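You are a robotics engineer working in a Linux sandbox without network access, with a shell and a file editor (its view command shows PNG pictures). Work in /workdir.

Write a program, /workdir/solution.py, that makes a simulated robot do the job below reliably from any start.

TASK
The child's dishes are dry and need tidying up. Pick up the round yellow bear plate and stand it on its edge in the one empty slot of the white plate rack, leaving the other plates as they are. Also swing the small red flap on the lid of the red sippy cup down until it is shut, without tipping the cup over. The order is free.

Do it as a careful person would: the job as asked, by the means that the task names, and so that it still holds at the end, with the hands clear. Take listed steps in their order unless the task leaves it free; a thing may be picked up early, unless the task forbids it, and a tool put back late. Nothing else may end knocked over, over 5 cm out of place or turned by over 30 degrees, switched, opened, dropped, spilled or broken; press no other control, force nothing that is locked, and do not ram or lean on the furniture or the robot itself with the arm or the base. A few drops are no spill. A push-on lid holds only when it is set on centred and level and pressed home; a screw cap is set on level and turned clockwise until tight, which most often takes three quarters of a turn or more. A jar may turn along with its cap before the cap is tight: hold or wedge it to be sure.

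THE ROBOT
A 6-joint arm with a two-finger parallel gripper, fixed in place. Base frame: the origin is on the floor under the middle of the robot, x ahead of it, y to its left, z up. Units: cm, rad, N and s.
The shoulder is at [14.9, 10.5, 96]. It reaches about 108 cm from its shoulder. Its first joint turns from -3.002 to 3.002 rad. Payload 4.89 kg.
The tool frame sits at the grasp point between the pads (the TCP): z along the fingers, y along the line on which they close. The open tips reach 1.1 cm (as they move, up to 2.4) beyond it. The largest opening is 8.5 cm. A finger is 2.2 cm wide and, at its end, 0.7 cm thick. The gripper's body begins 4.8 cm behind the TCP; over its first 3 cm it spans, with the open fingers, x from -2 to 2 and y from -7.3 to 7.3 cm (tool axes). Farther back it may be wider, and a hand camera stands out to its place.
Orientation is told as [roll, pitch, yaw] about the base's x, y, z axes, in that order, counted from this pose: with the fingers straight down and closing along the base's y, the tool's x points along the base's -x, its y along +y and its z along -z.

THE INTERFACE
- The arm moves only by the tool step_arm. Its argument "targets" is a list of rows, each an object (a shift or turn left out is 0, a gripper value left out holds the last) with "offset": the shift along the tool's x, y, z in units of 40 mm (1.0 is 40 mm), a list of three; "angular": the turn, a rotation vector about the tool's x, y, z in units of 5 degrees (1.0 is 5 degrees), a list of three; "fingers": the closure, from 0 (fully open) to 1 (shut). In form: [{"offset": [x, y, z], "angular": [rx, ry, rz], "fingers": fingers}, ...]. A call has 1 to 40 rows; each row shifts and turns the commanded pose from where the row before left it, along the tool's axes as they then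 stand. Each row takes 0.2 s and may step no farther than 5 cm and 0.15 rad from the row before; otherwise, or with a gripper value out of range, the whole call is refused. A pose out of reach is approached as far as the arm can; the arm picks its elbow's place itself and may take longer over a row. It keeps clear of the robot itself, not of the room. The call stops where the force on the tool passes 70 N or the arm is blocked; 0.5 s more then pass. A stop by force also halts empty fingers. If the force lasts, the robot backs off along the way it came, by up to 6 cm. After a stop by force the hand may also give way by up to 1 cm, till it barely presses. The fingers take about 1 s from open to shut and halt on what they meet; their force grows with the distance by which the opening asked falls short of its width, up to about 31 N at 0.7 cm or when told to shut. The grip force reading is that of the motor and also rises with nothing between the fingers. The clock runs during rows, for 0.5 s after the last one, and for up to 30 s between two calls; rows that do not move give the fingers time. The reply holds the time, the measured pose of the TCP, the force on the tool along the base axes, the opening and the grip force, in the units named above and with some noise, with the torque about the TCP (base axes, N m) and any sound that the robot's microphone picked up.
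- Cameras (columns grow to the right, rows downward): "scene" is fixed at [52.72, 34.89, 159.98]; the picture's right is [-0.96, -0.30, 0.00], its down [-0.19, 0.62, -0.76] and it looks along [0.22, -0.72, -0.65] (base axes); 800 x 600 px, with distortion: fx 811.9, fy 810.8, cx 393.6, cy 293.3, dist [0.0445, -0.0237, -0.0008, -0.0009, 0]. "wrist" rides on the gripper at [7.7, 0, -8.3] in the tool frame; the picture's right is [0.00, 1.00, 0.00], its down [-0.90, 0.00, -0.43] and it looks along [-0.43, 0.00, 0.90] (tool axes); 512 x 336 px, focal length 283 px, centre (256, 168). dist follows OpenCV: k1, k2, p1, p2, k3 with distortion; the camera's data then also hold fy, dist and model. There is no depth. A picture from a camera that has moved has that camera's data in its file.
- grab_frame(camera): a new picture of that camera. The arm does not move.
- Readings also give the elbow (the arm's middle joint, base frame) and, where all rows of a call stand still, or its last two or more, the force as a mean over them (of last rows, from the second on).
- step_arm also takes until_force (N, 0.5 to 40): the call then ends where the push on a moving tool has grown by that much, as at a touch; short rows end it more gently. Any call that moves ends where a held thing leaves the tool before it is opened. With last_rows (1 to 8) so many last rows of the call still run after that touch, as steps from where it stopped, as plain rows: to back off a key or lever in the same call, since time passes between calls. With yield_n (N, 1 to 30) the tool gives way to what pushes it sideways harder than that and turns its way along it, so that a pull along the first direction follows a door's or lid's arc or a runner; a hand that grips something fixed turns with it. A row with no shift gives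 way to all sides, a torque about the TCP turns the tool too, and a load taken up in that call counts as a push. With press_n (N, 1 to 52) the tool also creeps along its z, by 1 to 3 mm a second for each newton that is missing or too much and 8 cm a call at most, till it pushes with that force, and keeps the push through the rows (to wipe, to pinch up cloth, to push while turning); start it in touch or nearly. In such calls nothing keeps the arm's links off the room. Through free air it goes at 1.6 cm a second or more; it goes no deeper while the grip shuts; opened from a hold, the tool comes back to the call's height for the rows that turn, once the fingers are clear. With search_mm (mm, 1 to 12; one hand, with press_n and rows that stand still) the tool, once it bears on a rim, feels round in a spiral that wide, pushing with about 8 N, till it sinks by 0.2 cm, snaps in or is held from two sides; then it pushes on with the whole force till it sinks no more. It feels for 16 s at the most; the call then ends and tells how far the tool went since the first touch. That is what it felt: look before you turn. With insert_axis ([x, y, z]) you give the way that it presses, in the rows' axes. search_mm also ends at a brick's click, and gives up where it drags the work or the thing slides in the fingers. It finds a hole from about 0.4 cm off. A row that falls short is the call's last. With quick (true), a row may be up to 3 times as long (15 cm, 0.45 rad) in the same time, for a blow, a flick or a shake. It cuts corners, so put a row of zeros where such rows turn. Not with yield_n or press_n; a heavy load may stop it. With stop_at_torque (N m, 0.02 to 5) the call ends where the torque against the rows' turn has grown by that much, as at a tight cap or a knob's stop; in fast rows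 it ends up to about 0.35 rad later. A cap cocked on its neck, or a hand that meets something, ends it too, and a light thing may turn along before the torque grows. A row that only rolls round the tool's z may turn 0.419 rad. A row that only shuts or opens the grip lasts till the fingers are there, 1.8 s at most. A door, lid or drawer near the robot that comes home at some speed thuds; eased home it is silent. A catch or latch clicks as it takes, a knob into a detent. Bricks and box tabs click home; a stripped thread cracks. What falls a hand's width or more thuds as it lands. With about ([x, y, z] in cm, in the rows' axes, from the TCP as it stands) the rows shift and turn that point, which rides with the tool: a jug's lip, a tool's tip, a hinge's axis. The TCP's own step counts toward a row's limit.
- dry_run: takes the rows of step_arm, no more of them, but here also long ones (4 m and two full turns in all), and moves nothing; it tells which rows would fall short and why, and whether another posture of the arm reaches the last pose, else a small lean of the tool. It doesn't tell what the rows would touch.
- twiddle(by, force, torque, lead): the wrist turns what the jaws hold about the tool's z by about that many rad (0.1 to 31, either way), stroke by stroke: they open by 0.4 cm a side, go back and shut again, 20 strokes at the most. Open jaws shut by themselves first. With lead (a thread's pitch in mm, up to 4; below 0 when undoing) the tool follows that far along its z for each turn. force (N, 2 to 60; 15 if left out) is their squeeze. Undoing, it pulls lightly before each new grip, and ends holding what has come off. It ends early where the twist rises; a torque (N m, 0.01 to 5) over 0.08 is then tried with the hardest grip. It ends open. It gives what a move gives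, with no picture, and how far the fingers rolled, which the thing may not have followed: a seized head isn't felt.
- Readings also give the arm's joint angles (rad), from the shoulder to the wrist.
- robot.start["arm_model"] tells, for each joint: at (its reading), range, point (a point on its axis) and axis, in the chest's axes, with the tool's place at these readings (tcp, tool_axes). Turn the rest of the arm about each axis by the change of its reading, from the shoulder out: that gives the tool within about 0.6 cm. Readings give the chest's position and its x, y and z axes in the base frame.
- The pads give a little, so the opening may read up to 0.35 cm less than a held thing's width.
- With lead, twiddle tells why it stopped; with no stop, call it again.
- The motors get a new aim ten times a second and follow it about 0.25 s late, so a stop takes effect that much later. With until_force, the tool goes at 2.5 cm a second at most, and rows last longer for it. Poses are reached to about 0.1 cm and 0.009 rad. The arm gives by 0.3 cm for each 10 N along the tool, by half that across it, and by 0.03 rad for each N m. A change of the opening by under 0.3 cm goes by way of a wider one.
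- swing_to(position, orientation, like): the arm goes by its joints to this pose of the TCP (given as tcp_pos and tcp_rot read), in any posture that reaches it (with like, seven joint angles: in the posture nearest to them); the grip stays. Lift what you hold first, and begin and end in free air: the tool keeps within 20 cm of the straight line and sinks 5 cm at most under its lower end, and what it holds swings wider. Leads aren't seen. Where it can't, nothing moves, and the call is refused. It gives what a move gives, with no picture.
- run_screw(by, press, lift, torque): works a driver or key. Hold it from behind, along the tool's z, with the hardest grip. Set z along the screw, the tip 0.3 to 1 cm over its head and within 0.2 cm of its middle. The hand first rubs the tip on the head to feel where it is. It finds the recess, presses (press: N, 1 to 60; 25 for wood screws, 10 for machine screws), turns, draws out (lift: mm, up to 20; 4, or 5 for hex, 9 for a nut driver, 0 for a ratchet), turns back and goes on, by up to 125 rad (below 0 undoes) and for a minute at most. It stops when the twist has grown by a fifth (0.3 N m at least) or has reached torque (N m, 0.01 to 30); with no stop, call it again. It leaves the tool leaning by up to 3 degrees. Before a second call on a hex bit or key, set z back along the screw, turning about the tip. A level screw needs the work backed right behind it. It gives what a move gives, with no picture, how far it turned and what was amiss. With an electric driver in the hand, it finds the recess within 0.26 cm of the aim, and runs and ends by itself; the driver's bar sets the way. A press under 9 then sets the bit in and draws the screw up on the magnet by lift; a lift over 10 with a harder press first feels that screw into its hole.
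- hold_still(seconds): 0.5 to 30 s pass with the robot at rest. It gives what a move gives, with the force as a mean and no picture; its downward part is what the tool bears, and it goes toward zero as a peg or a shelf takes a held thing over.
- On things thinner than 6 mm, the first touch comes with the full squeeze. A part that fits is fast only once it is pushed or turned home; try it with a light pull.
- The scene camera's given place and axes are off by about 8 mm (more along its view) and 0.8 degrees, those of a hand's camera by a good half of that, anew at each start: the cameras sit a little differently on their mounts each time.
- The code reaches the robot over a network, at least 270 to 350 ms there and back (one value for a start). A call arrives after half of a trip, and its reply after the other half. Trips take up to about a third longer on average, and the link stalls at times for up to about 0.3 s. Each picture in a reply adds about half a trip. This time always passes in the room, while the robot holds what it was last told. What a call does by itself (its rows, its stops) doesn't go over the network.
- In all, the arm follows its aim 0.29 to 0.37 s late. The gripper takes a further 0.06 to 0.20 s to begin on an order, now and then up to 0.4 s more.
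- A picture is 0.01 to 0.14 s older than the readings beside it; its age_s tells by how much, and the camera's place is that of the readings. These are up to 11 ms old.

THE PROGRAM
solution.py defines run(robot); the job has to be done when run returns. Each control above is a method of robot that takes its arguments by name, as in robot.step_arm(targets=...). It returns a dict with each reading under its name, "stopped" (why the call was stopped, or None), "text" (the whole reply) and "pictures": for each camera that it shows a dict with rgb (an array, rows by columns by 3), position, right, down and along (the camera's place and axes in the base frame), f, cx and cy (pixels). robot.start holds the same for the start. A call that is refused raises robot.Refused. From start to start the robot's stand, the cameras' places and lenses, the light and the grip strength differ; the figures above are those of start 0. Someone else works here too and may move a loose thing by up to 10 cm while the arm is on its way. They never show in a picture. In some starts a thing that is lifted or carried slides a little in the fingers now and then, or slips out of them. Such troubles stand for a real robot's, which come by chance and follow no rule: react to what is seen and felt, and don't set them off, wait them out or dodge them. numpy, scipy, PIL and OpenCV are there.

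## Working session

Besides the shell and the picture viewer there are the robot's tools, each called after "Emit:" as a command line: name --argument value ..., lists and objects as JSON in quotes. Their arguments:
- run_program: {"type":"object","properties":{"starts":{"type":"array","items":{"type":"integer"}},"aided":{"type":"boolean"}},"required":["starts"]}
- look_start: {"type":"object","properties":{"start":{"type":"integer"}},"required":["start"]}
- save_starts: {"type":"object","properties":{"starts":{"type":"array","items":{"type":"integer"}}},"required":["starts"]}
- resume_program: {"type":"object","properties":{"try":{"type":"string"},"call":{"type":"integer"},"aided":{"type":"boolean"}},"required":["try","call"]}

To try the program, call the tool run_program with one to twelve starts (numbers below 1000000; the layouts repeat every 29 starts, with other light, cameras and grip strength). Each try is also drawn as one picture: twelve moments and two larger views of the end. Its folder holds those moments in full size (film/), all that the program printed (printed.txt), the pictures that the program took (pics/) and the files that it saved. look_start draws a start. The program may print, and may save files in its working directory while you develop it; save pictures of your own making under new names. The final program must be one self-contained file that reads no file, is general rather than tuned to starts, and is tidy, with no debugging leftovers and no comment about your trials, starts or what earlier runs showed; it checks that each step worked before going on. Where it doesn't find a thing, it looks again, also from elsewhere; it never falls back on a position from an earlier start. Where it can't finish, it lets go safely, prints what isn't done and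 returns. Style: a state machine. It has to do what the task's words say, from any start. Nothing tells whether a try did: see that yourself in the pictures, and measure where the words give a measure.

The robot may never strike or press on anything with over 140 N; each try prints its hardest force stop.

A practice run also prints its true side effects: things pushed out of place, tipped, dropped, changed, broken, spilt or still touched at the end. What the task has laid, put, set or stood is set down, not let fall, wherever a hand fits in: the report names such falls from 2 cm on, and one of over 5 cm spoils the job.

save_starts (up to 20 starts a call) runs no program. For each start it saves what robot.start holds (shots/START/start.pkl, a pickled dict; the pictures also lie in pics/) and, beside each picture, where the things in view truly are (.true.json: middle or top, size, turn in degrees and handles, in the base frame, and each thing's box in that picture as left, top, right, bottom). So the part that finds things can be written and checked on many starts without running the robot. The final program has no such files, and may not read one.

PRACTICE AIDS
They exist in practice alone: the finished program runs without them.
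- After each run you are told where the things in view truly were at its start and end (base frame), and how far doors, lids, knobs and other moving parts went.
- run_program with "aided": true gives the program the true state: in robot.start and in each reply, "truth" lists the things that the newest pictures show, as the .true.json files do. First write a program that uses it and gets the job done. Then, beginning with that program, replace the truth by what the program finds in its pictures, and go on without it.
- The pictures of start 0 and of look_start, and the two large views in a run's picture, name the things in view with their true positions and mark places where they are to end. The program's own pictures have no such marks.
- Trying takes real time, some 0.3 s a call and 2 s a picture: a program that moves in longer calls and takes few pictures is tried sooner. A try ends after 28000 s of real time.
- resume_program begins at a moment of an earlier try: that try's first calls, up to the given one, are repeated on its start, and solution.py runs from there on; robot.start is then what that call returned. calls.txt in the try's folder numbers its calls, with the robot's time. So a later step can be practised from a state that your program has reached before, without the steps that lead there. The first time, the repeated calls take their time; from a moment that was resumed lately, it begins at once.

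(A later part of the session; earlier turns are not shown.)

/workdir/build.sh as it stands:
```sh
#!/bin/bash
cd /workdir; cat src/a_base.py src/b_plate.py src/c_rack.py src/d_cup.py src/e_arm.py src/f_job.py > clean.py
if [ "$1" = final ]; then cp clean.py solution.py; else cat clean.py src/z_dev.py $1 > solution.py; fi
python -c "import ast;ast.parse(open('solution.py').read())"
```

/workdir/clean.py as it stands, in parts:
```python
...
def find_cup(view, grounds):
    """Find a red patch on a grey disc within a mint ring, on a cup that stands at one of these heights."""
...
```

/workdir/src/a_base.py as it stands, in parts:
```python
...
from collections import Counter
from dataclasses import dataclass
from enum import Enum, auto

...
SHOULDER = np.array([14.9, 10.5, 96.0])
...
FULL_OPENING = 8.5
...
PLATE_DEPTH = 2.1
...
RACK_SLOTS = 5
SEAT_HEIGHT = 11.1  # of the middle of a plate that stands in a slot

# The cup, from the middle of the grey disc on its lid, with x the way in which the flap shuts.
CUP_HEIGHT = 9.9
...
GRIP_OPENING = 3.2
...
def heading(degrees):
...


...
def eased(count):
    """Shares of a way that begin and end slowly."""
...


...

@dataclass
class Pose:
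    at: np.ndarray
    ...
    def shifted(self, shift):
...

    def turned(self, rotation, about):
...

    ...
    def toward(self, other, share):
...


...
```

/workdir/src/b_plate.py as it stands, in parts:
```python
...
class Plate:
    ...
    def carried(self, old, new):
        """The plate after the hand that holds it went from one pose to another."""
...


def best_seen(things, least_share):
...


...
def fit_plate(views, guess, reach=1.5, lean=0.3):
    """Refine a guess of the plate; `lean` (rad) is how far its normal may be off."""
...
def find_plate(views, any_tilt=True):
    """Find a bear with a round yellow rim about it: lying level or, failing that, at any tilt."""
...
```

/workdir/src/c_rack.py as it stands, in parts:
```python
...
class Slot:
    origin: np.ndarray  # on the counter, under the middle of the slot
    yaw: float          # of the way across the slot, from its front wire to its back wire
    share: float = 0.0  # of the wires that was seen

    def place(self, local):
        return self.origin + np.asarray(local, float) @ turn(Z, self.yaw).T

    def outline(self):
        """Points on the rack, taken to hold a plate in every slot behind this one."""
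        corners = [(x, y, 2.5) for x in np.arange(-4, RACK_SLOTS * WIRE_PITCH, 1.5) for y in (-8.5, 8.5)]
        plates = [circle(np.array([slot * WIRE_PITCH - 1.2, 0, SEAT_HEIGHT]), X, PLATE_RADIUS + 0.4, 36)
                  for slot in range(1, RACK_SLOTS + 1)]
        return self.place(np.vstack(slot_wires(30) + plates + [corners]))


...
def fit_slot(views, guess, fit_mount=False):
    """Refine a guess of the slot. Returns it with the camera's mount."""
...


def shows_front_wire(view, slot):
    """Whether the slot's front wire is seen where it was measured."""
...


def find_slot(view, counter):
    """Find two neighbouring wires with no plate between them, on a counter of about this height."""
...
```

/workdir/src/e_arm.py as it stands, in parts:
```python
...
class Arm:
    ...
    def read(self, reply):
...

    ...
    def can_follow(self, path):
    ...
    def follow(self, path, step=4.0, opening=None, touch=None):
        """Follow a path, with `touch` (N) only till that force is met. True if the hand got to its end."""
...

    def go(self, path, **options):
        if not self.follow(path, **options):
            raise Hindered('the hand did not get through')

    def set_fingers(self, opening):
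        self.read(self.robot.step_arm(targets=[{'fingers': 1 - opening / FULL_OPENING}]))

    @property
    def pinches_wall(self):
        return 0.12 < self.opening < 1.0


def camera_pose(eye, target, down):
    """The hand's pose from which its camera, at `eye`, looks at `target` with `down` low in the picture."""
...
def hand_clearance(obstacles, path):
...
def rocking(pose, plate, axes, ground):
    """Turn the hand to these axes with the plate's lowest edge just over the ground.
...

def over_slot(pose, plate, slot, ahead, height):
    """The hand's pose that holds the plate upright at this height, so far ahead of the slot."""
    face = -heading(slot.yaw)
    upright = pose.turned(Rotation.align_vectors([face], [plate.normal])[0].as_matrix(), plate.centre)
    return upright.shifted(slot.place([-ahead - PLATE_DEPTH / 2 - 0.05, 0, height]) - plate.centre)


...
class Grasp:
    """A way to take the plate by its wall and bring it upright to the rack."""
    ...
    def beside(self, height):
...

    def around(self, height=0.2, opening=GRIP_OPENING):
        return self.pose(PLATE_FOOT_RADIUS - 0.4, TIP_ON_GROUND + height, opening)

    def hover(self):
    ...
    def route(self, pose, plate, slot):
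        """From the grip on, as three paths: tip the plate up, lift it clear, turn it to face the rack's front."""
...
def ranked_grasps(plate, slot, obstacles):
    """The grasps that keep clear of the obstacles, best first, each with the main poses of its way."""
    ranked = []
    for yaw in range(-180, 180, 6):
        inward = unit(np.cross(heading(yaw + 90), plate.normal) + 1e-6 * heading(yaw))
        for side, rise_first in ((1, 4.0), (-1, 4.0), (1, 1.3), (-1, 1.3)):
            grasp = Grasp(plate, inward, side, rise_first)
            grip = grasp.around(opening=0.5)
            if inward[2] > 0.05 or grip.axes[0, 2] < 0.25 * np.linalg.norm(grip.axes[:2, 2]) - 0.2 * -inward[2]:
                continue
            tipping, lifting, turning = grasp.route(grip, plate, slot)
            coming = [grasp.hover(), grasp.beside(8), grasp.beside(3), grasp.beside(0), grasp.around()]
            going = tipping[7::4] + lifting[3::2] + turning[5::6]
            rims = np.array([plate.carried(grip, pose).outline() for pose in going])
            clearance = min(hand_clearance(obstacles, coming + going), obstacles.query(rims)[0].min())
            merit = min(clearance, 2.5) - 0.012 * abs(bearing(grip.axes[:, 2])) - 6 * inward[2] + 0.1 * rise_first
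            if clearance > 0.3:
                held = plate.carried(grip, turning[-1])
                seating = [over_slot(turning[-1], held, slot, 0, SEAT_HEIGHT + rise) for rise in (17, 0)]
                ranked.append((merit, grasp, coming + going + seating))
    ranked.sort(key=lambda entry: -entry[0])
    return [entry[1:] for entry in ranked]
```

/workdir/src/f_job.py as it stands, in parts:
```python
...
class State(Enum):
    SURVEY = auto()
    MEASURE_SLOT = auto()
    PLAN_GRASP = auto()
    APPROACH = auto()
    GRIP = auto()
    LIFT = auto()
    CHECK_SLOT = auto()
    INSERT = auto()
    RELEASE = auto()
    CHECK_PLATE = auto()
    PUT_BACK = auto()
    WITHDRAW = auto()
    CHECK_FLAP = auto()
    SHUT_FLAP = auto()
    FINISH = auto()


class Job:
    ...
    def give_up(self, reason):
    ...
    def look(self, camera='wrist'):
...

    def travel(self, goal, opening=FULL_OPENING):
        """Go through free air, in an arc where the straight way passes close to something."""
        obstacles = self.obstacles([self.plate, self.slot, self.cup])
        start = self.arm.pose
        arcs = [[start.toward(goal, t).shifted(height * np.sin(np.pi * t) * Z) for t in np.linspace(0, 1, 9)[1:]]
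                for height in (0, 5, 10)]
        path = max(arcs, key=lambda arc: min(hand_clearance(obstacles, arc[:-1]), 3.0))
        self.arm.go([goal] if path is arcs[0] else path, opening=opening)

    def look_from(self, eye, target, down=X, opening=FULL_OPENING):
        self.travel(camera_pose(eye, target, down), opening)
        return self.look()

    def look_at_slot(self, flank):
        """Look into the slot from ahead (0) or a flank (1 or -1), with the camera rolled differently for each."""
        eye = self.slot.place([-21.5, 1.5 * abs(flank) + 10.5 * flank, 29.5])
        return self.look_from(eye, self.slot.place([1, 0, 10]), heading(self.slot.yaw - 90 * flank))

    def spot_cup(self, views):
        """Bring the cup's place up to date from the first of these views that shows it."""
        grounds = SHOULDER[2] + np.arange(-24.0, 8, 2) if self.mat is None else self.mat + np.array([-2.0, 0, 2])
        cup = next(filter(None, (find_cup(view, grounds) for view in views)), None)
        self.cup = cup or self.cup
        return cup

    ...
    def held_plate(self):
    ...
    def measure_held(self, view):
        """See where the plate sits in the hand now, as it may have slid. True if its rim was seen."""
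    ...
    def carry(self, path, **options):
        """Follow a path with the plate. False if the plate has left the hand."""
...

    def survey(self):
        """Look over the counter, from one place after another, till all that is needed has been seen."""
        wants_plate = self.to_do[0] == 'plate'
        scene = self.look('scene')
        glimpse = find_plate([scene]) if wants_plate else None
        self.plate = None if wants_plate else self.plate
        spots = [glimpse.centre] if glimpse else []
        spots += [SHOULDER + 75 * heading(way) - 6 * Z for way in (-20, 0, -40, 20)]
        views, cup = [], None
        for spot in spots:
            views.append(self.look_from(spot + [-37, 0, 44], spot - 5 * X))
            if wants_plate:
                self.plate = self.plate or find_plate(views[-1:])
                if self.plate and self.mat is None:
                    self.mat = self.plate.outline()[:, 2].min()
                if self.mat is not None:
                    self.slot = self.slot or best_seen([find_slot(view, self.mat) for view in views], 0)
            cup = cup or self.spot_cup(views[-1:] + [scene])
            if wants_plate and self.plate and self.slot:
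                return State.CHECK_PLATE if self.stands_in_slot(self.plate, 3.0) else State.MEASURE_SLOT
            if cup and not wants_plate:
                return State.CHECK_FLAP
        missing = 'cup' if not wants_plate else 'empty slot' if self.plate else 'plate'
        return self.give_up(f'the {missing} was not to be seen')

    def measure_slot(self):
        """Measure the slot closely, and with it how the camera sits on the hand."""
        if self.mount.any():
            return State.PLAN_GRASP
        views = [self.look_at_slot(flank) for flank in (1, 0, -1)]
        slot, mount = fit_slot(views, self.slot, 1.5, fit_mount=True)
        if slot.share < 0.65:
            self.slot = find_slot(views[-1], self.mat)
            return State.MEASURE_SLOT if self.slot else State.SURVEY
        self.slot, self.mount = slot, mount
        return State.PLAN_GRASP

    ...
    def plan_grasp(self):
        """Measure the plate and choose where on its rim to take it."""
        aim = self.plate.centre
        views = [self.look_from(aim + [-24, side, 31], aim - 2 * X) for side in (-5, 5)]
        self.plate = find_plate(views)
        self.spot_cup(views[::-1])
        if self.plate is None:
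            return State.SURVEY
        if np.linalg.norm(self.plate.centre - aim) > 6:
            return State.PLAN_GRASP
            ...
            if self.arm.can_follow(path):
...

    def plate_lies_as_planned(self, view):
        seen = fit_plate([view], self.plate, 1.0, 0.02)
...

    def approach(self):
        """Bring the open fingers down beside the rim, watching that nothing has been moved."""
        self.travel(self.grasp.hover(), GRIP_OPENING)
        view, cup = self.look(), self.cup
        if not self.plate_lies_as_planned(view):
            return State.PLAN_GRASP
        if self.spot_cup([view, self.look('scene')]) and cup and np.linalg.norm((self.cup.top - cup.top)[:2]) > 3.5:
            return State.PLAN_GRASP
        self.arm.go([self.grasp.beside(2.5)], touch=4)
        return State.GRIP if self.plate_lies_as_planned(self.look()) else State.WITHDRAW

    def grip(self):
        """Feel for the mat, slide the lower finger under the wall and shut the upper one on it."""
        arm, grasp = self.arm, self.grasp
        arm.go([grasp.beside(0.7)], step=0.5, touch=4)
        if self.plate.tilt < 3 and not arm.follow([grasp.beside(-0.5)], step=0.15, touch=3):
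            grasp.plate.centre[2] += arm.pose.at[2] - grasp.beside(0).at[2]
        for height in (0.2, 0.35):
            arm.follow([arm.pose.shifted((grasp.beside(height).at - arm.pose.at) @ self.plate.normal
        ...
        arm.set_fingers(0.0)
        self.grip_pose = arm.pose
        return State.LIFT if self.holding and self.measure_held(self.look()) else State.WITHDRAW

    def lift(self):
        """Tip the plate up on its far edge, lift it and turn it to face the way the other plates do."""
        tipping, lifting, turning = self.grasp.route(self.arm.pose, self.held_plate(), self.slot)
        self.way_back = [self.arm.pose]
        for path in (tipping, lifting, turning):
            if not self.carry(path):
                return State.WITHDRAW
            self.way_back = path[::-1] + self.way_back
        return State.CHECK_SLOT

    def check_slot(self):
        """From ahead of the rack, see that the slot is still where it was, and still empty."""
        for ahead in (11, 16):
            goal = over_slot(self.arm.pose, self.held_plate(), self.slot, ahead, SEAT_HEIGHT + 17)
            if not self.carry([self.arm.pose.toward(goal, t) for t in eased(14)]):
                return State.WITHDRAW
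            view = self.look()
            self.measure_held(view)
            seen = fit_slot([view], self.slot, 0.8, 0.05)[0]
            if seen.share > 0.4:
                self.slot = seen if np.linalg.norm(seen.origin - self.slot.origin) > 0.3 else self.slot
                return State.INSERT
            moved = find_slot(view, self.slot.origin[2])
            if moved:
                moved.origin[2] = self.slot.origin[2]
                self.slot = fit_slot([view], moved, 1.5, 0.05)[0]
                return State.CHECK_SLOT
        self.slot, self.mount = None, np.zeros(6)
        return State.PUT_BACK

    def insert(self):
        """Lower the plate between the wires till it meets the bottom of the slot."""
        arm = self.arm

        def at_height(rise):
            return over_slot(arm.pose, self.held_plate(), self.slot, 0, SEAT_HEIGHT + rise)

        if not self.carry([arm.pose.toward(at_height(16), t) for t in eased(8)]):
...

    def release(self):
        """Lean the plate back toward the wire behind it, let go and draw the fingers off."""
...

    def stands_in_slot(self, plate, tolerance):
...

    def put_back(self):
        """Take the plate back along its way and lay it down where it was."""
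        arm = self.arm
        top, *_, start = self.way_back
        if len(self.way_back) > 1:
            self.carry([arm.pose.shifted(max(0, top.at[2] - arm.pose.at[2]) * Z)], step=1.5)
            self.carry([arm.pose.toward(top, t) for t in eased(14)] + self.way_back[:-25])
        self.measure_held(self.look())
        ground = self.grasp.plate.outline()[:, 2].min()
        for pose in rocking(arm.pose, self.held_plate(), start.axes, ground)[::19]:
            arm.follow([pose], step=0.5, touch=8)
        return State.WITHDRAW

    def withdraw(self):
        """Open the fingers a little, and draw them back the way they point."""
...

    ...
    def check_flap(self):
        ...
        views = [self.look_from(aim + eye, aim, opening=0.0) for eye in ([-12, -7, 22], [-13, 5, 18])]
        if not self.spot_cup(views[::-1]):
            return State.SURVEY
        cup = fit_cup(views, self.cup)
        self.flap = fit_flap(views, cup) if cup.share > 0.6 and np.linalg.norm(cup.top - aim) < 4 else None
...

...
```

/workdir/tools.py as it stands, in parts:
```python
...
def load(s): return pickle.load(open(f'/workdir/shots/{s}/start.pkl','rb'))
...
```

```bash
cd /workdir && python - <<'E'
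def sub(path, old, new):
    s=open(path).read(); assert s.count(old)==1,(path,old[:50],s.count(old)); open(path,'w').write(s.replace(old,new))
def between(path, a, b, new):
    s=open(path).read(); i=s.index(a); j=s.index(b,i); open(path,'w').write(s[:i]+new+s[j:])
E='src/e_arm.py'; F='src/f_job.py'
between(E,'def over_slot(','@dataclass\nclass Grasp','''def over_slot(pose, plate, slot, rise):
    """The hand's pose that holds the plate upright in the slot's plane, so far above its seat."""
    face = -heading(slot.yaw)
    upright = pose.turned(Rotation.align_vectors([face], [plate.normal])[0].as_matrix(), plate.centre)
    return upright.shifted(slot.place([-PLATE_DEPTH / 2 - 0.1, 0, SEAT_HEIGHT + rise]) - plate.centre)


''')
sub(E,"for yaw in range(-180, 180, 6):","for yaw in range(-78, 79, 6):")
sub(E,'''            grasp = Grasp(plate, inward, side, rise_first)
            grip = grasp.around(opening=0.5)
            if inward[2] > 0.05 or grip.axes[0, 2] < 0.25 * np.linalg.norm(grip.axes[:2, 2]) - 0.2 * -inward[2]:
                continue
''','''            grasp = Grasp(plate, inward, side, rise_first)
            grip = grasp.around(opening=0.5)
''')
sub(E,'''1e-6 * heading(yaw))
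''','''1e-6 * heading(yaw))
        if inward[2] > 0.05:
            continue
''')
sub(E,"[over_slot(turning[-1], held, slot, 0, SEAT_HEIGHT + rise) for rise in (17, 0)]","[over_slot(turning[-1], held, slot, rise) for rise in (RISE_OVER_SLOT, 0)]")
sub(E,"def around(self, height=0.2,","def around(self, height=0.15,")
sub('src/a_base.py',"SEAT_HEIGHT = 11.1  # of the middle of a plate that stands in a slot\n","SEAT_HEIGHT = 11.1  # of the middle of a plate that stands in a slot\nRISE_OVER_SLOT = 16.5  # from there, to be clear of the wires\n")

between(F,'    def travel(self','    def look_at_slot','''    def travel(self, goal, opening=FULL_OPENING):
        """Go through free air, in an arc where the straight way passes close to something."""
        obstacles = self.obstacles([self.plate, self.slot, self.cup])
        start = self.arm.pose
        arcs = [[start.toward(goal, t).shifted(height * np.sin(np.pi * t) * Z) for t in np.linspace(0, 1, 9)[1:]]
                for height in (0, 5, 10)]
        arcs.sort(key=lambda arc: -min(hand_clearance(obstacles, arc[:-1]), 3.0))
        self.arm.go(arcs[0], opening=opening)

    def look_from(self, eye, target, down=X, opening=FULL_OPENING):
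        self.travel(camera_pose(eye, target, down), opening)
        return self.look()

''')
between(F,'    def spot_cup(self','    @property\n    def holding','''    def spot_cup(self, views):
        """The cup, from the first of these views that shows it."""
        grounds = SHOULDER[2] + np.arange(-24.0, 8, 2) if self.mat is None else self.mat + np.array([-2.0, 0, 2])
        return next(filter(None, (find_cup(view, grounds) for view in views)), None)

''')
between(F,'    def survey(self','    def measure_slot','''    def survey(self):
        """Look over the counter, from one place after another, till all that is needed has been seen."""
        wants_plate = self.to_do[0] == 'plate'
        scene = self.look('scene')
        glimpse = find_plate([scene], any_tilt=False)
        spots = [glimpse.centre] if glimpse else []
        spots += [SHOULDER + 75 * heading(way) - 6 * Z for way in (-20, 0, -40, 20)]
        views, plate, cup = [], None, None
        for pose in (camera_pose(spot + [-37, 0, 44], spot - 5 * X, X) for spot in spots):
            if not self.arm.can_follow([pose]):
                continue
            self.travel(pose)
            views.append(self.look())
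            if wants_plate:
                self.plate = plate = plate or find_plate(views[-1:])
                if plate and self.mat is None:
                    self.mat = plate.outline()[:, 2].min()
                if plate and not self.slot:
                    self.slot = best_seen([find_slot(view, self.mat) for view in views], 0)
            self.cup = cup = cup or self.spot_cup([views[-1], scene])
            if wants_plate and plate and self.slot:
                return State.CHECK_PLATE if self.stands_in_slot(plate, 3.0) else State.MEASURE_SLOT
            if cup and not wants_plate:
                return State.CHECK_FLAP
        missing = 'cup' if not wants_plate else 'empty slot' if plate else 'plate'
        return self.give_up(f'the {missing} was not to be seen')

''')
sub(F,"fit_slot(views, self.slot, 1.5, fit_mount=True)","fit_slot(views, self.slot, fit_mount=True)")
sub(F,"        self.spot_cup(views[::-1])\n        if self.plate is None","        self.cup = self.spot_cup(views[::-1]) or self.cup\n        if self.plate is None")
between(F,'    def plate_lies_as_planned','    def grip(self','''    def approach(self):
        """Bring the open fingers down beside the rim, watching that neither plate nor cup has been moved."""
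        cup_before = self.spot_cup([self.look('scene')])

        def all_in_place():
            plate, cup = fit_plate([self.look()], self.plate, 1.0, 0.02), self.spot_cup([self.look('scene')])
            return (plate.share > 0.45 and np.linalg.norm(plate.centre - self.plate.centre) < 0.8
                    and not (cup and cup_before and np.linalg.norm((cup.top - cup_before.top)[:2]) > 2))

        self.travel(self.grasp.hover(), GRIP_OPENING)
        if not all_in_place():
            return State.PLAN_GRASP
        self.arm.go([self.grasp.beside(2.5)], touch=4)
        return State.GRIP if all_in_place() else State.WITHDRAW

''')
sub(F,"for height in (0.2, 0.35):","for height in (0.15, 0.35):")
between(F,'    def lift(self','    def release(self','''    def lift(self):
        """Tip the plate up on its far edge, lift it and turn it to face the way the other plates do."""
        for path in self.grasp.route(self.arm.pose, self.held_plate(), self.slot):
            if not self.carry(path):
                return State.WITHDRAW
            self.way_back = path[::-1] + self.way_back
        return State.BRING

    def bring(self):
        """Bring the plate over the slot; see how it sits in the hand, and that the rack has not been moved."""
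        for _ in range(3):
            goal = over_slot(self.arm.pose, self.held_plate(), self.slot, RISE_OVER_SLOT)
            distance = np.linalg.norm(goal.at - self.arm.pose.at)
            if not self.carry([self.arm.pose.toward(goal, t) for t in eased(2 + int(distance / 2))]):
                return State.WITHDRAW
            view, before = self.look(), self.held_plate()
            if not self.measure_held(view) or np.linalg.norm(self.plate.centre - before.centre) < 0.4:
                break
        if shows_front_wire(view, self.slot):
            return State.INSERT
        print('The slot is not seen where it was.')
        self.slot = None
        return State.PUT_BACK

    def insert(self):
        """Lower the plate between the wires till it meets the bottom of the slot."""
        arm = self.arm
        top, low, bottom = (over_slot(arm.pose, self.held_plate(), self.slot, rise) for rise in (RISE_OVER_SLOT, 2, -2))
        touched = not (arm.follow([top, low], step=0.5, touch=4) and arm.follow([bottom], step=0.2, touch=4))
        if not self.holding:
            return State.WITHDRAW
        if touched and arm.pose.at[2] < low.at[2] - 0.7 and shows_front_wire(self.look(), self.slot):
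            return State.RELEASE
        print('The plate did not find the bottom of the slot.')
        return State.BRING if self.carry([top], step=1.0) else State.WITHDRAW

''')
between(F,'    def put_back(self','    def withdraw(self','''    def put_back(self):
        """Take the plate back along its way and lay it down where it was."""
        arm, ground = self.arm, self.grasp.plate.outline()[:, 2].min()
        way = [pose for pose in self.way_back
               if self.plate.carried(self.grip_pose, pose).outline()[:, 2].min() > ground + 2]
        if way:
            self.carry([arm.pose.shifted(max(0, way[0].at[2] - arm.pose.at[2]) * Z)], step=1.5)
            self.carry([arm.pose.toward(way[0], t) for t in eased(14)] + way)
        self.measure_held(self.look())
        arm.follow(rocking(arm.pose, self.held_plate(), self.grasp.around().axes, ground), step=0.5, touch=15)
        arm.follow([arm.pose.shifted(-3 * Z)], step=0.2, touch=4)
        return State.WITHDRAW

''')
sub(F,"        self.grip_pose = arm.pose\n        return State.LIFT","        self.grip_pose, self.way_back = arm.pose, []\n        return State.LIFT")
sub(F,"    CHECK_SLOT = auto()\n","    BRING = auto()\n")
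sub(F,'''        if not self.spot_cup(views[::-1]):
            return State.SURVEY
''','''        self.cup = self.spot_cup(views[::-1])
        if self.cup is None:
            return State.SURVEY
''')
sub(F,'''        if self.mount.any():
            return State.PLAN_GRASP
''','''        if self.slot.measured:
            return State.PLAN_GRASP
''')
sub(F,"        self.slot, self.mount = slot, mount\n","        self.slot, self.mount = replace(slot, measured=True), mount\n")
sub('src/a_base.py',"from dataclasses import dataclass\n","from dataclasses import dataclass, replace\n")
sub('src/c_rack.py',"    share: float = 0.0  # of the wires that was seen\n","    share: float = 0.0  # of the wires that was seen\n    measured: bool = False  # closely, from several sides\n")
E
./build.sh && echo ok
```

```text
ok
```

Emit:
run_program --starts '[12,39,20]' --aided true

```text
start 12: the program ran to its end; ended at 137 s after 61 calls; force stops 0; side effects: none; picture: runs/013_start12/film.png
truly, at the start (base frame, cm): yellow bear plate middle [89.0, -16.0, 89.9], turned -90.0 degrees; front plate rack slot top [74.7, -35.9, 89.7], turned -90.0 degrees; sippy cup flap middle [76.6, -2.6, 100.1], turned to 110.0 degrees (shut 0.0, open 120.0); heater temperature dial middle [79.8, 48.5, 143.0], turned to 0.0 degrees (shut -45.0, open 45.0)
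truly, at the end (base frame, cm): yellow bear plate middle [75.2, -35.9, 98.9], turned 90.0 degrees; front plate rack slot top [74.7, -35.9, 89.7], turned -90.0 degrees; sippy cup flap middle [75.2, -2.8, 99.3], turned to -0.0 degrees (shut 0.0, open 120.0); sippy cup lid middle [76.8, -2.6, 95.1], turned -86.0 degrees; red sippy cup middle [76.8, -2.6, 93.2], turned -86.0 degrees; tap spout middle [93.5, 14.1, 116.5], turned to 0.0 degrees (shut -35.0, open 75.0); drying rack rod middle [82.3, 1.4, 88.4], turned to 0.0 degrees (shut -60.0, open 75.0); drying rack rod middle [82.3, -0.4, 88.4], turned to -0.0 degrees (shut -60.0, open 75.0); drying rack rod middle [82.3, 3.3, 88.4], turned to -0.0 degrees (shut -60.0, open 75.0); drying rack rod middle [82.3, -2.3, 88.4], turned to 0.0 degrees (shut -60.0, open 75.0); drying rack rod middle [82.3, 5.1, 88.4], turned to 0.0 degrees (shut -60.0, open 75.0); drying rack rod middle [82.3, -4.2, 88.4], turned to 0.0 degrees (shut -60.0, open 75.0); drying rack rod middle [82.3, -6.0, 88.4], turned to -0.0 degrees (shut -60.0, open 75.0); drying rack rod middle [82.3, -7.9, 88.4], turned to 0.0 degrees (shut -60.0, open 75.0); drying rack rod middle [82.3, -9.7, 88.4], turned to -0.0 degrees (shut -60.0, open 75.0); roll-up drying rack middle [82.3, -11.6, 88.4], turned -90.0 degrees
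truly, parts that move: sippy cup flap turns from 0 (shut) to 120 (open) degrees: 110 at the start, -0 to 110 on the way, -0 at the end; heater temperature dial turns from -45 (shut) to 45 (open) degrees: 0 at the start, 0 to 0 on the way, 0 at the end; drying rack rod turns from -60 (shut) to 75 (open) degrees: -0 at the start, -0 to -0 on the way, -0 at the end; drying rack rod turns from -60 (shut) to 75 (open) degrees: 0 at the start, 0 to 0 on the way, 0 at the end; drying rack rod turns from -60 (shut) to 75 (open) degrees: 0 at the start, 0 to 0 on the way, -0 at the end; drying rack rod turns from -60 (shut) to 75 (open) degrees: -0 at the start, -0 to -0 on the way, -0 at the end; drying rack rod turns from -60 (shut) to 75 (open) degrees: 0 at the start, 0 to 0 on the way, 0 at the end; drying rack rod turns from -60 (shut) to 75 (open) degrees: 0 at the start, 0 to 0 on the way, 0 at the end
Done: the yellow plate stands in the rack and the sippy cup's flap is shut.

start 39: the program ran to its end; ended at 136 s after 63 calls; force stops 0; side effects: none; picture: runs/013_start39/film.png
truly, at the start (base frame, cm): yellow bear plate middle [94.0, -11.0, 89.9], turned -90.0 degrees; front plate rack slot top [79.7, -30.9, 89.7], turned -90.0 degrees; sippy cup flap middle [81.6, 2.4, 100.1], turned to 110.0 degrees (shut 0.0, open 120.0); sippy cup lid middle [81.8, 2.4, 95.1], turned -86.0 degrees; red sippy cup middle [81.8, 2.4, 93.2], turned -86.0 degrees; drying rack rod middle [87.3, 4.6, 88.4], turned to 0.0 degrees (shut -60.0, open 75.0); drying rack rod middle [87.3, 6.4, 88.4], turned to 0.0 degrees (shut -60.0, open 75.0); drying rack rod middle [87.3, 2.7, 88.4], turned to -0.0 degrees (shut -60.0, open 75.0); drying rack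 rod middle [87.3, 8.3, 88.4], turned to -0.0 degrees (shut -60.0, open 75.0); drying rack rod middle [87.3, 0.9, 88.4], turned to 0.0 degrees (shut -60.0, open 75.0); drying rack rod middle [87.3, 10.1, 88.4], turned to 0.0 degrees (shut -60.0, open 75.0); drying rack rod middle [87.3, -1.0, 88.4], turned to -0.0 degrees (shut -60.0, open 75.0); drying rack rod middle [87.3, -2.9, 88.4], turned to 0.0 degrees (shut -60.0, open 75.0); drying rack rod middle [87.3, -4.7, 88.4], turned to 0.0 degrees (shut -60.0, open 75.0); roll-up drying rack middle [87.3, -6.6, 88.4], turned -90.0 degrees; drying rack rod middle [87.3, -8.4, 88.4], turned to -0.0 degrees (shut -60.0, open 75.0)
truly, at the end (base frame, cm): yellow bear plate middle [80.2, -30.9, 98.8], turned 90.0 degrees; front plate rack slot top [79.7, -30.9, 89.7], turned -90.0 degrees; sippy cup flap middle [80.2, 2.3, 99.3], turned to -0.0 degrees (shut 0.0, open 120.0); sippy cup lid middle [81.8, 2.4, 95.1], turned -86.0 degrees; red sippy cup middle [81.8, 2.4, 93.2], turned -86.0 degrees; tap spout middle [98.5, 19.2, 116.5], turned to 0.0 degrees (shut -35.0, open 75.0); drying rack rod middle [87.3, 6.4, 88.4], turned to -0.0 degrees (shut -60.0, open 75.0); drying rack rod middle [87.3, 4.6, 88.4], turned to 0.0 degrees (shut -60.0, open 75.0); drying rack rod middle [87.3, 8.3, 88.4], turned to -0.0 degrees (shut -60.0, open 75.0); drying rack rod middle [87.3, 2.7, 88.4], turned to 0.0 degrees (shut -60.0, open 75.0); drying rack rod middle [87.3, 10.1, 88.4], turned to 0.0 degrees (shut -60.0, open 75.0); drying rack rod middle [87.3, 0.9, 88.4], turned to -0.0 degrees (shut -60.0, open 75.0); drying rack rod middle [87.3, -1.0, 88.4], turned to -0.0 degrees (shut -60.0, open 75.0); drying rack rod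 middle [87.3, -2.9, 88.4], turned to 0.0 degrees (shut -60.0, open 75.0); drying rack rod middle [87.3, -4.7, 88.4], turned to -0.0 degrees (shut -60.0, open 75.0); roll-up drying rack middle [87.3, -6.6, 88.4], turned -90.0 degrees
truly, parts that move: sippy cup flap turns from 0 (shut) to 120 (open) degrees: 110 at the start, -0 to 110 on the way, -0 at the end; drying rack rod turns from -60 (shut) to 75 (open) degrees: 0 at the start, 0 to 0 on the way, 0 at the end; drying rack rod turns from -60 (shut) to 75 (open) degrees: 0 at the start, 0 to 0 on the way, -0 at the end; drying rack rod turns from -60 (shut) to 75 (open) degrees: -0 at the start, -0 to -0 on the way, 0 at the end; drying rack rod turns from -60 (shut) to 75 (open) degrees: -0 at the start, -0 to -0 on the way, -0 at the end; drying rack rod turns from -60 (shut) to 75 (open) degrees: 0 at the start, 0 to 0 on the way, -0 at the end; drying rack rod turns from -60 (shut) to 75 (open) degrees: 0 at the start, 0 to 0 on the way, 0 at the end; drying rack rod turns from -60 (shut) to 75 (open) degrees: -0 at the start, -0 to -0 on the way, -0 at the end
Done: the yellow plate stands in the rack and the sippy cup's flap is shut.

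start 20: the program ran to its end; ended at 131 s after 59 calls; force stops 0; side effects: none; picture: runs/013_start20/film.png
truly, at the start (base frame, cm): yellow bear plate middle [84.0, -11.0, 89.9], turned -90.0 degrees; front plate rack slot top [69.7, -30.9, 89.7], turned -90.0 degrees; sippy cup flap middle [71.6, 2.4, 100.1], turned to 110.0 degrees (shut 0.0, open 120.0); sippy cup lid middle [71.8, 2.4, 95.1], turned -86.0 degrees; brown eared plate middle [74.3, -31.1, 99.0], turned -90.0 degrees; red sippy cup middle [71.8, 2.4, 93.2], turned -86.0 degrees; blue rimmed plate middle [78.5, -30.9, 98.2], turned -90.0 degrees; drying rack rod middle [77.3, -14.0, 88.4], turned to 0.0 degrees (shut -60.0, open 75.0); drying rack rod middle [77.3, -12.2, 88.4], turned to -0.0 degrees (shut -60.0, open 75.0); drying rack rod middle [77.3, -15.9, 88.4], turned to -0.0 degrees (shut -60.0, open 75.0); drying rack rod middle [77.3, -10.3, 88.4], turned to 0.0 degrees (shut -60.0, open 75.0); drying rack rod middle [77.3, -17.7, 88.4], turned to 0.0 degrees (shut -60.0, open 75.0); drying rack rod middle [77.3, -8.4, 88.4], turned to -0.0 degrees (shut -60.0, open 75.0); pink scalloped plate middle [82.9, -30.9, 99.0], turned -91.0 degrees; drying rack rod middle [77.3, -19.6, 88.4], turned to 0.0 degrees (shut -60.0, open 75.0); roll-up drying rack middle [77.3, -6.6, 88.4], turned -90.0 degrees
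truly, at the end (base frame, cm): yellow bear plate middle [70.2, -30.9, 98.9], turned 91.0 degrees; front plate rack slot top [69.7, -30.9, 89.7], turned -90.0 degrees; sippy cup flap middle [70.2, 2.2, 99.3], turned to -0.0 degrees (shut 0.0, open 120.0); sippy cup lid middle [71.8, 2.4, 95.1], turned -86.0 degrees; red sippy cup middle [71.8, 2.4, 93.2], turned -86.0 degrees; tap spout middle [88.5, 19.1, 116.5], turned to 0.0 degrees (shut -35.0, open 75.0); drying rack rod middle [77.3, 6.4, 88.4], turned to 0.0 degrees (shut -60.0, open 75.0); drying rack rod middle [77.3, 4.6, 88.4], turned to 0.0 degrees (shut -60.0, open 75.0); drying rack rod middle [77.3, 8.3, 88.4], turned to -0.0 degrees (shut -60.0, open 75.0); drying rack rod middle [77.3, 2.7, 88.4], turned to 0.0 degrees (shut -60.0, open 75.0); drying rack rod middle [77.3, 10.1, 88.4], turned to 0.0 degrees (shut -60.0, open 75.0); drying rack rod middle [77.3, 0.8, 88.4], turned to 0.0 degrees (shut -60.0, open 75.0); drying rack rod middle [77.3, -1.0, 88.4], turned to -0.0 degrees (shut -60.0, open 75.0); drying rack rod middle [77.3, -2.9, 88.4], turned to 0.0 degrees (shut -60.0, open 75.0); drying rack rod middle [77.3, -4.7, 88.4], turned to -0.0 degrees (shut -60.0, open 75.0); roll-up drying rack middle [77.3, -6.6, 88.4], turned -90.0 degrees
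truly, parts that move: sippy cup flap turns from 0 (shut) to 120 (open) degrees: 110 at the start, -0 to 110 on the way, -0 at the end; drying rack rod turns from -60 (shut) to 75 (open) degrees: 0 at the start, 0 to 0 on the way, 0 at the end; drying rack rod turns from -60 (shut) to 75 (open) degrees: -0 at the start, -0 to -0 on the way, -0 at the end; drying rack rod turns from -60 (shut) to 75 (open) degrees: -0 at the start, -0 to -0 on the way, -0 at the end; drying rack rod turns from -60 (shut) to 75 (open) degrees: 0 at the start, 0 to 0 on the way, 0 at the end; drying rack rod turns from -60 (shut) to 75 (open) degrees: 0 at the start, 0 to 0 on the way, 0 at the end; drying rack rod turns from -60 (shut) to 75 (open) degrees: -0 at the start, -0 to -0 on the way, 0 at the end; drying rack rod turns from -60 (shut) to 75 (open) degrees: 0 at the start, 0 to 0 on the way, -0 at the end
Done: the yellow plate stands in the rack and the sippy cup's flap is shut.
```

```bash
cd /workdir && cut -c1-260 runs/013_start12/moves.txt | sed 's/np.float64//g; s/array//g' | grep -v "^   -> " ; 
```

```text
SURVEY
   1 pic {'camera': 'scene'}
      TRUTH yellow bear plate [ 89.  -16.   89.9] -90.0 0 None
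      TRUTH front plate rack slot [ 74.7 -35.9  89.7] -90.0 None None
      TRUTH sippy cup flap [ 76.6  -2.6 100.1] None None 110.0
   2 dry every row is in reach
   3 16  [58.68, -17.76, 126.9] F [0.1, -0.2, -0.1] w 8.53 t 5.4   
   4 pic {'camera': 'wrist'}
      TRUTH sippy cup lid [76.8 -2.6 95.1] -86.0 0 None
MEASURE_SLOT
   5 16  [59.73, -31.26, 111.8] F [0.9, 0.7, -1.6] w 8.53 t 10.9   
   6 pic {'camera': 'wrist'}
   7 16  [63.7, -36.14, 112.85] F [-0.7, 0.1, -0.3] w 8.53 t 15.7   
   8 pic {'camera': 'wrist'}
   9 16  [60.01, -38.69, 111.29] F [-0.2, -0.9, -0.3] w 8.53 t 20.4   
   10 pic {'camera': 'wrist'}
PLAN_GRASP
   11 16  [73.63, -20.08, 115.43] F [-0.2, -1.2, -0.2] w 8.53 t 25.2   
   12 pic {'camera': 'wrist'}
   13 8  [73.51, -12.46, 115.43] F [0.4, 0.0, 0.1] w 8.53 t 28.4   
   14 pic {'camera': 'wrist'}
   15 dry every row is in reach
APPROACH
   16 pic {'camera': 'scene'}
   17 16  [71.75, -14.34, 106.94] F [0.8, -0.2, 0.4] w 3.22 t 36.5   
   18 pic {'camera': 'wrist'}
   19 pic {'camera': 'scene'}
   20 4 4 [76.76, -14.85, 94.51] F [-0.4, 0.1, 0.7] w 3.22 t 44.3   
   21 pic {'camera': 'wrist'}
   22 pic {'camera': 'scene'}
GRIP
   23 4 4 [76.77, -14.72, 92.78] F [0.1, -0.4, -0.5] w 3.22 t 47.5   
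   24 9 3 [76.81, -14.74, 92.03] F [1.8, 0.2, 2.6] w 3.19 t 50.3 stopped in row 9: the force on the tool changed by as much a  
   25 1  [76.81, -14.73, 92.13] F [-0.8, 0.5, -0.5] w 3.25 t 51.5   
   26 11 8 [81.1, -15.14, 92.3] F [-1.8, 0.5, -2.0] w 3.25 t 54.7   
   27 1  [80.64, -15.22, 91.67] F [0.1, -0.5, 0.6] w 1.78 t 56.5   
   28 1  [80.34, -15.15, 91.25] F [3.2, -0.2, 2.1] w 0.74 t 57.9   
   29 1  [80.36, -15.14, 91.45] F [1.9, -0.4, 4.1] w 0.44 t 59.5   
   30 pic {'camera': 'wrist'}
      TRUTH yellow bear plate [ 90.1 -16.4  90.1] -92.0 1 None
LIFT
   31 20  [80.33, -15.3, 103.24] F [2.8, 1.2, -1.4] w 0.44 t 65.3   
   32 16  [71.72, -11.79, 123.55] F [0.1, 0.4, -4.1] w 0.41 t 69.6   
   33 36  [71.72, -11.93, 123.77] F [0.5, -0.3, -4.5] w 0.41 t 77.8   
BRING
   34 14  [72.68, -36.69, 125.4] F [0.5, 0.3, -3.4] w 0.41 t 81.6   
   35 pic {'camera': 'wrist'}
      TRUTH yellow bear plate [ 75.1 -36.4 115. ] 89.0 92 None
   36 2  [72.29, -36.43, 125.75] F [-0.3, 0.9, -3.9] w 0.41 t 84.0   
   37 pic {'camera': 'wrist'}
      TRUTH yellow bear plate [ 74.3 -36.1 115.3] 90.0 90 None
INSERT
   38 31 4 [72.56, -36.37, 111.25] F [0.1, 0.6, -3.8] w 0.41 t 92.1   
   39 21 4 [72.38, -36.5, 109.48] F [0.2, 0.8, -2.0] w 0.41 t 95.4 stopped in row 12: the force on the tool changed by as much   
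   40 pic {'camera': 'wrist'}
RELEASE
   41 5 3 [73.77, -36.51, 109.53] F [1.5, 0.0, -4.0] w 0.41 t 98.0   
   42 1  [73.77, -36.51, 109.56] F [0.9, 0.6, -0.1] w 1.66 t 99.4   
   43 7  [69.36, -36.83, 114.98] F [0.3, 0.1, 0.2] w 1.66 t 101.8   
CHECK_PLATE
   44 16  [63.57, -35.93, 113.07] F [-1.0, 0.0, 0.4] w 8.52 t 106.0   
   45 pic {'camera': 'wrist'}
CHECK_FLAP
   46 8  [73.02, -7.05, 113.42] F [0.3, 0.5, -0.8] w 0.01 t 109.3   
   47 pic {'camera': 'wrist'}
      TRUTH yellow bear plate [ 75.2 -35.9  98.9] 90.0 86 None
   48 8  [72.44, 0.65, 110.42] F [0.1, 0.1, 0.1] w 0.01 t 112.4   
   49 pic {'camera': 'wrist'}
SHUT_FLAP
   50 dry every row is in reach
   51 8  [79.35, -2.35, 108.14] F [-0.6, -0.3, 1.0] w 0.01 t 116.5   
   52 pic {'camera': 'wrist'}
   53 11 3 [79.43, -2.43, 103.06] F [-0.2, -0.6, 1.0] w 0.01 t 120.4   
   54 10 3 [74.89, -2.66, 103.0] F [-0.3, -0.9, 0.1] w 0.01 t 123.4   
   55 9 4 [74.67, -2.77, 101.95] F [0.0, 0.0, 0.8] w 0.01 t 125.8 stopped in row 8: the force on the tool changed by as much a thud 
   56 4  [74.7, -2.8, 108.34] F [0.0, -0.1, -0.2] w 0.01 t 127.6   
CHECK_FLAP
   57 8  [72.63, -7.14, 113.09] F [-0.1, 0.8, -0.6] w 0.01 t 130.2   
   58 pic {'camera': 'wrist'}
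      TRUTH sippy cup flap [75.2 -2.8 99.3] None None -0.0
   59 8  [72.82, 0.62, 110.22] F [-0.7, 0.0, -0.2] w 0.01 t 133.3   
   60 pic {'camera': 'wrist'}
FINISH
   61 5  [60.79, 0.62, 118.21] F [-0.4, -0.3, -0.1] w 0.01 t 136.7   
```

View /workdir/runs/013_start12/film.png

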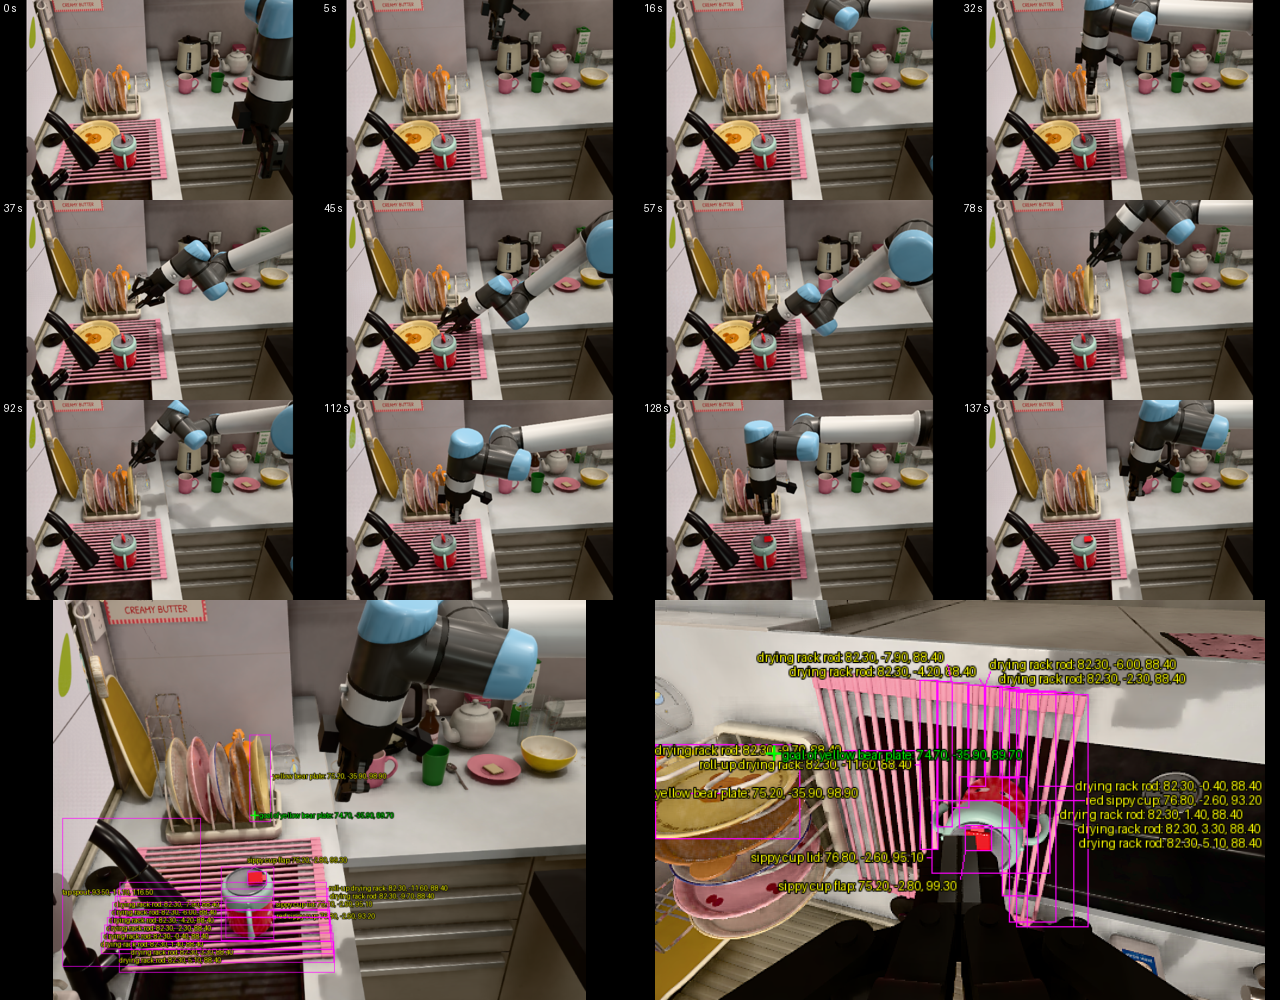

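```bash
cd /workdir && cat > sm.py <<'E'
import sys,glob,re,pickle,numpy as np
np.set_printoptions(precision=2,suppress=True,linewidth=200)
for d in sorted(glob.glob(f'runs/{sys.argv[1]}_start*'),key=lambda d:int(d.split('start')[1])):
    try: L=pickle.load(open(d+'/log.pkl','rb'))
    except Exception as e: print(d,'no log'); continue
    st=[l.strip() for l in open(d+'/moves.txt') if re.match(r'^[A-Z_]+$',l.strip())]
    nominal='SURVEY MEASURE_SLOT PLAN_GRASP APPROACH GRIP LIFT BRING INSERT RELEASE CHECK_PLATE CHECK_FLAP SHUT_FLAP CHECK_FLAP FINISH'.split()
    w=[r['width'] for s,r in L if s in('LIFT','BRING','INSERT') and 'width' in r]
    seat=[r['tcp_pos'][2] for s,r in L if s=='INSERT' and 'tcp_pos' in r]
    g=[r['tcp_pos'][2] for s,r in L if s=='GRIP' and 'tcp_pos' in r]
    F=max(np.linalg.norm(r['contact_force']) for s,r in L if 'contact_force' in r)
    pl=[t for s,r in L for t in r.get('truth',[]) if t['name']=='yellow bear plate']
    gr=re.findall(r"grasp (\(.*\))",open(d+'/moves.txt').read())
    print(d[5:],'ok' if st==nominal else ' '.join(st),'w',w[:1],w[-1:],'gripz',g[-1:],'seat',seat[-1:],'Fmax %.0f'%F,'tilt',pl[-1]['tilt'] if pl else None,gr[-1:] ,'nbring',sum(1 for s,r in L if s=='BRING' and 'width' in r), [r['heard'] for s,r in L if r.get('heard') and s!='SHUT_FLAP'])
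E
python sm.py 013
```

```text
013_start12 ok w [] [] gripz [] seat [] Fmax 5 tilt 86 ['(-6, 1, 1.3)'] nbring 0 ['thud']
013_start20 ok w [] [] gripz [] seat [] Fmax 4 tilt 85 ['(-12, 1, 4.0)'] nbring 0 ['thud']
013_start39 ok w [] [] gripz [] seat [] Fmax 4 tilt 85 ['(6, -1, 4.0)'] nbring 0 ['thud']
```

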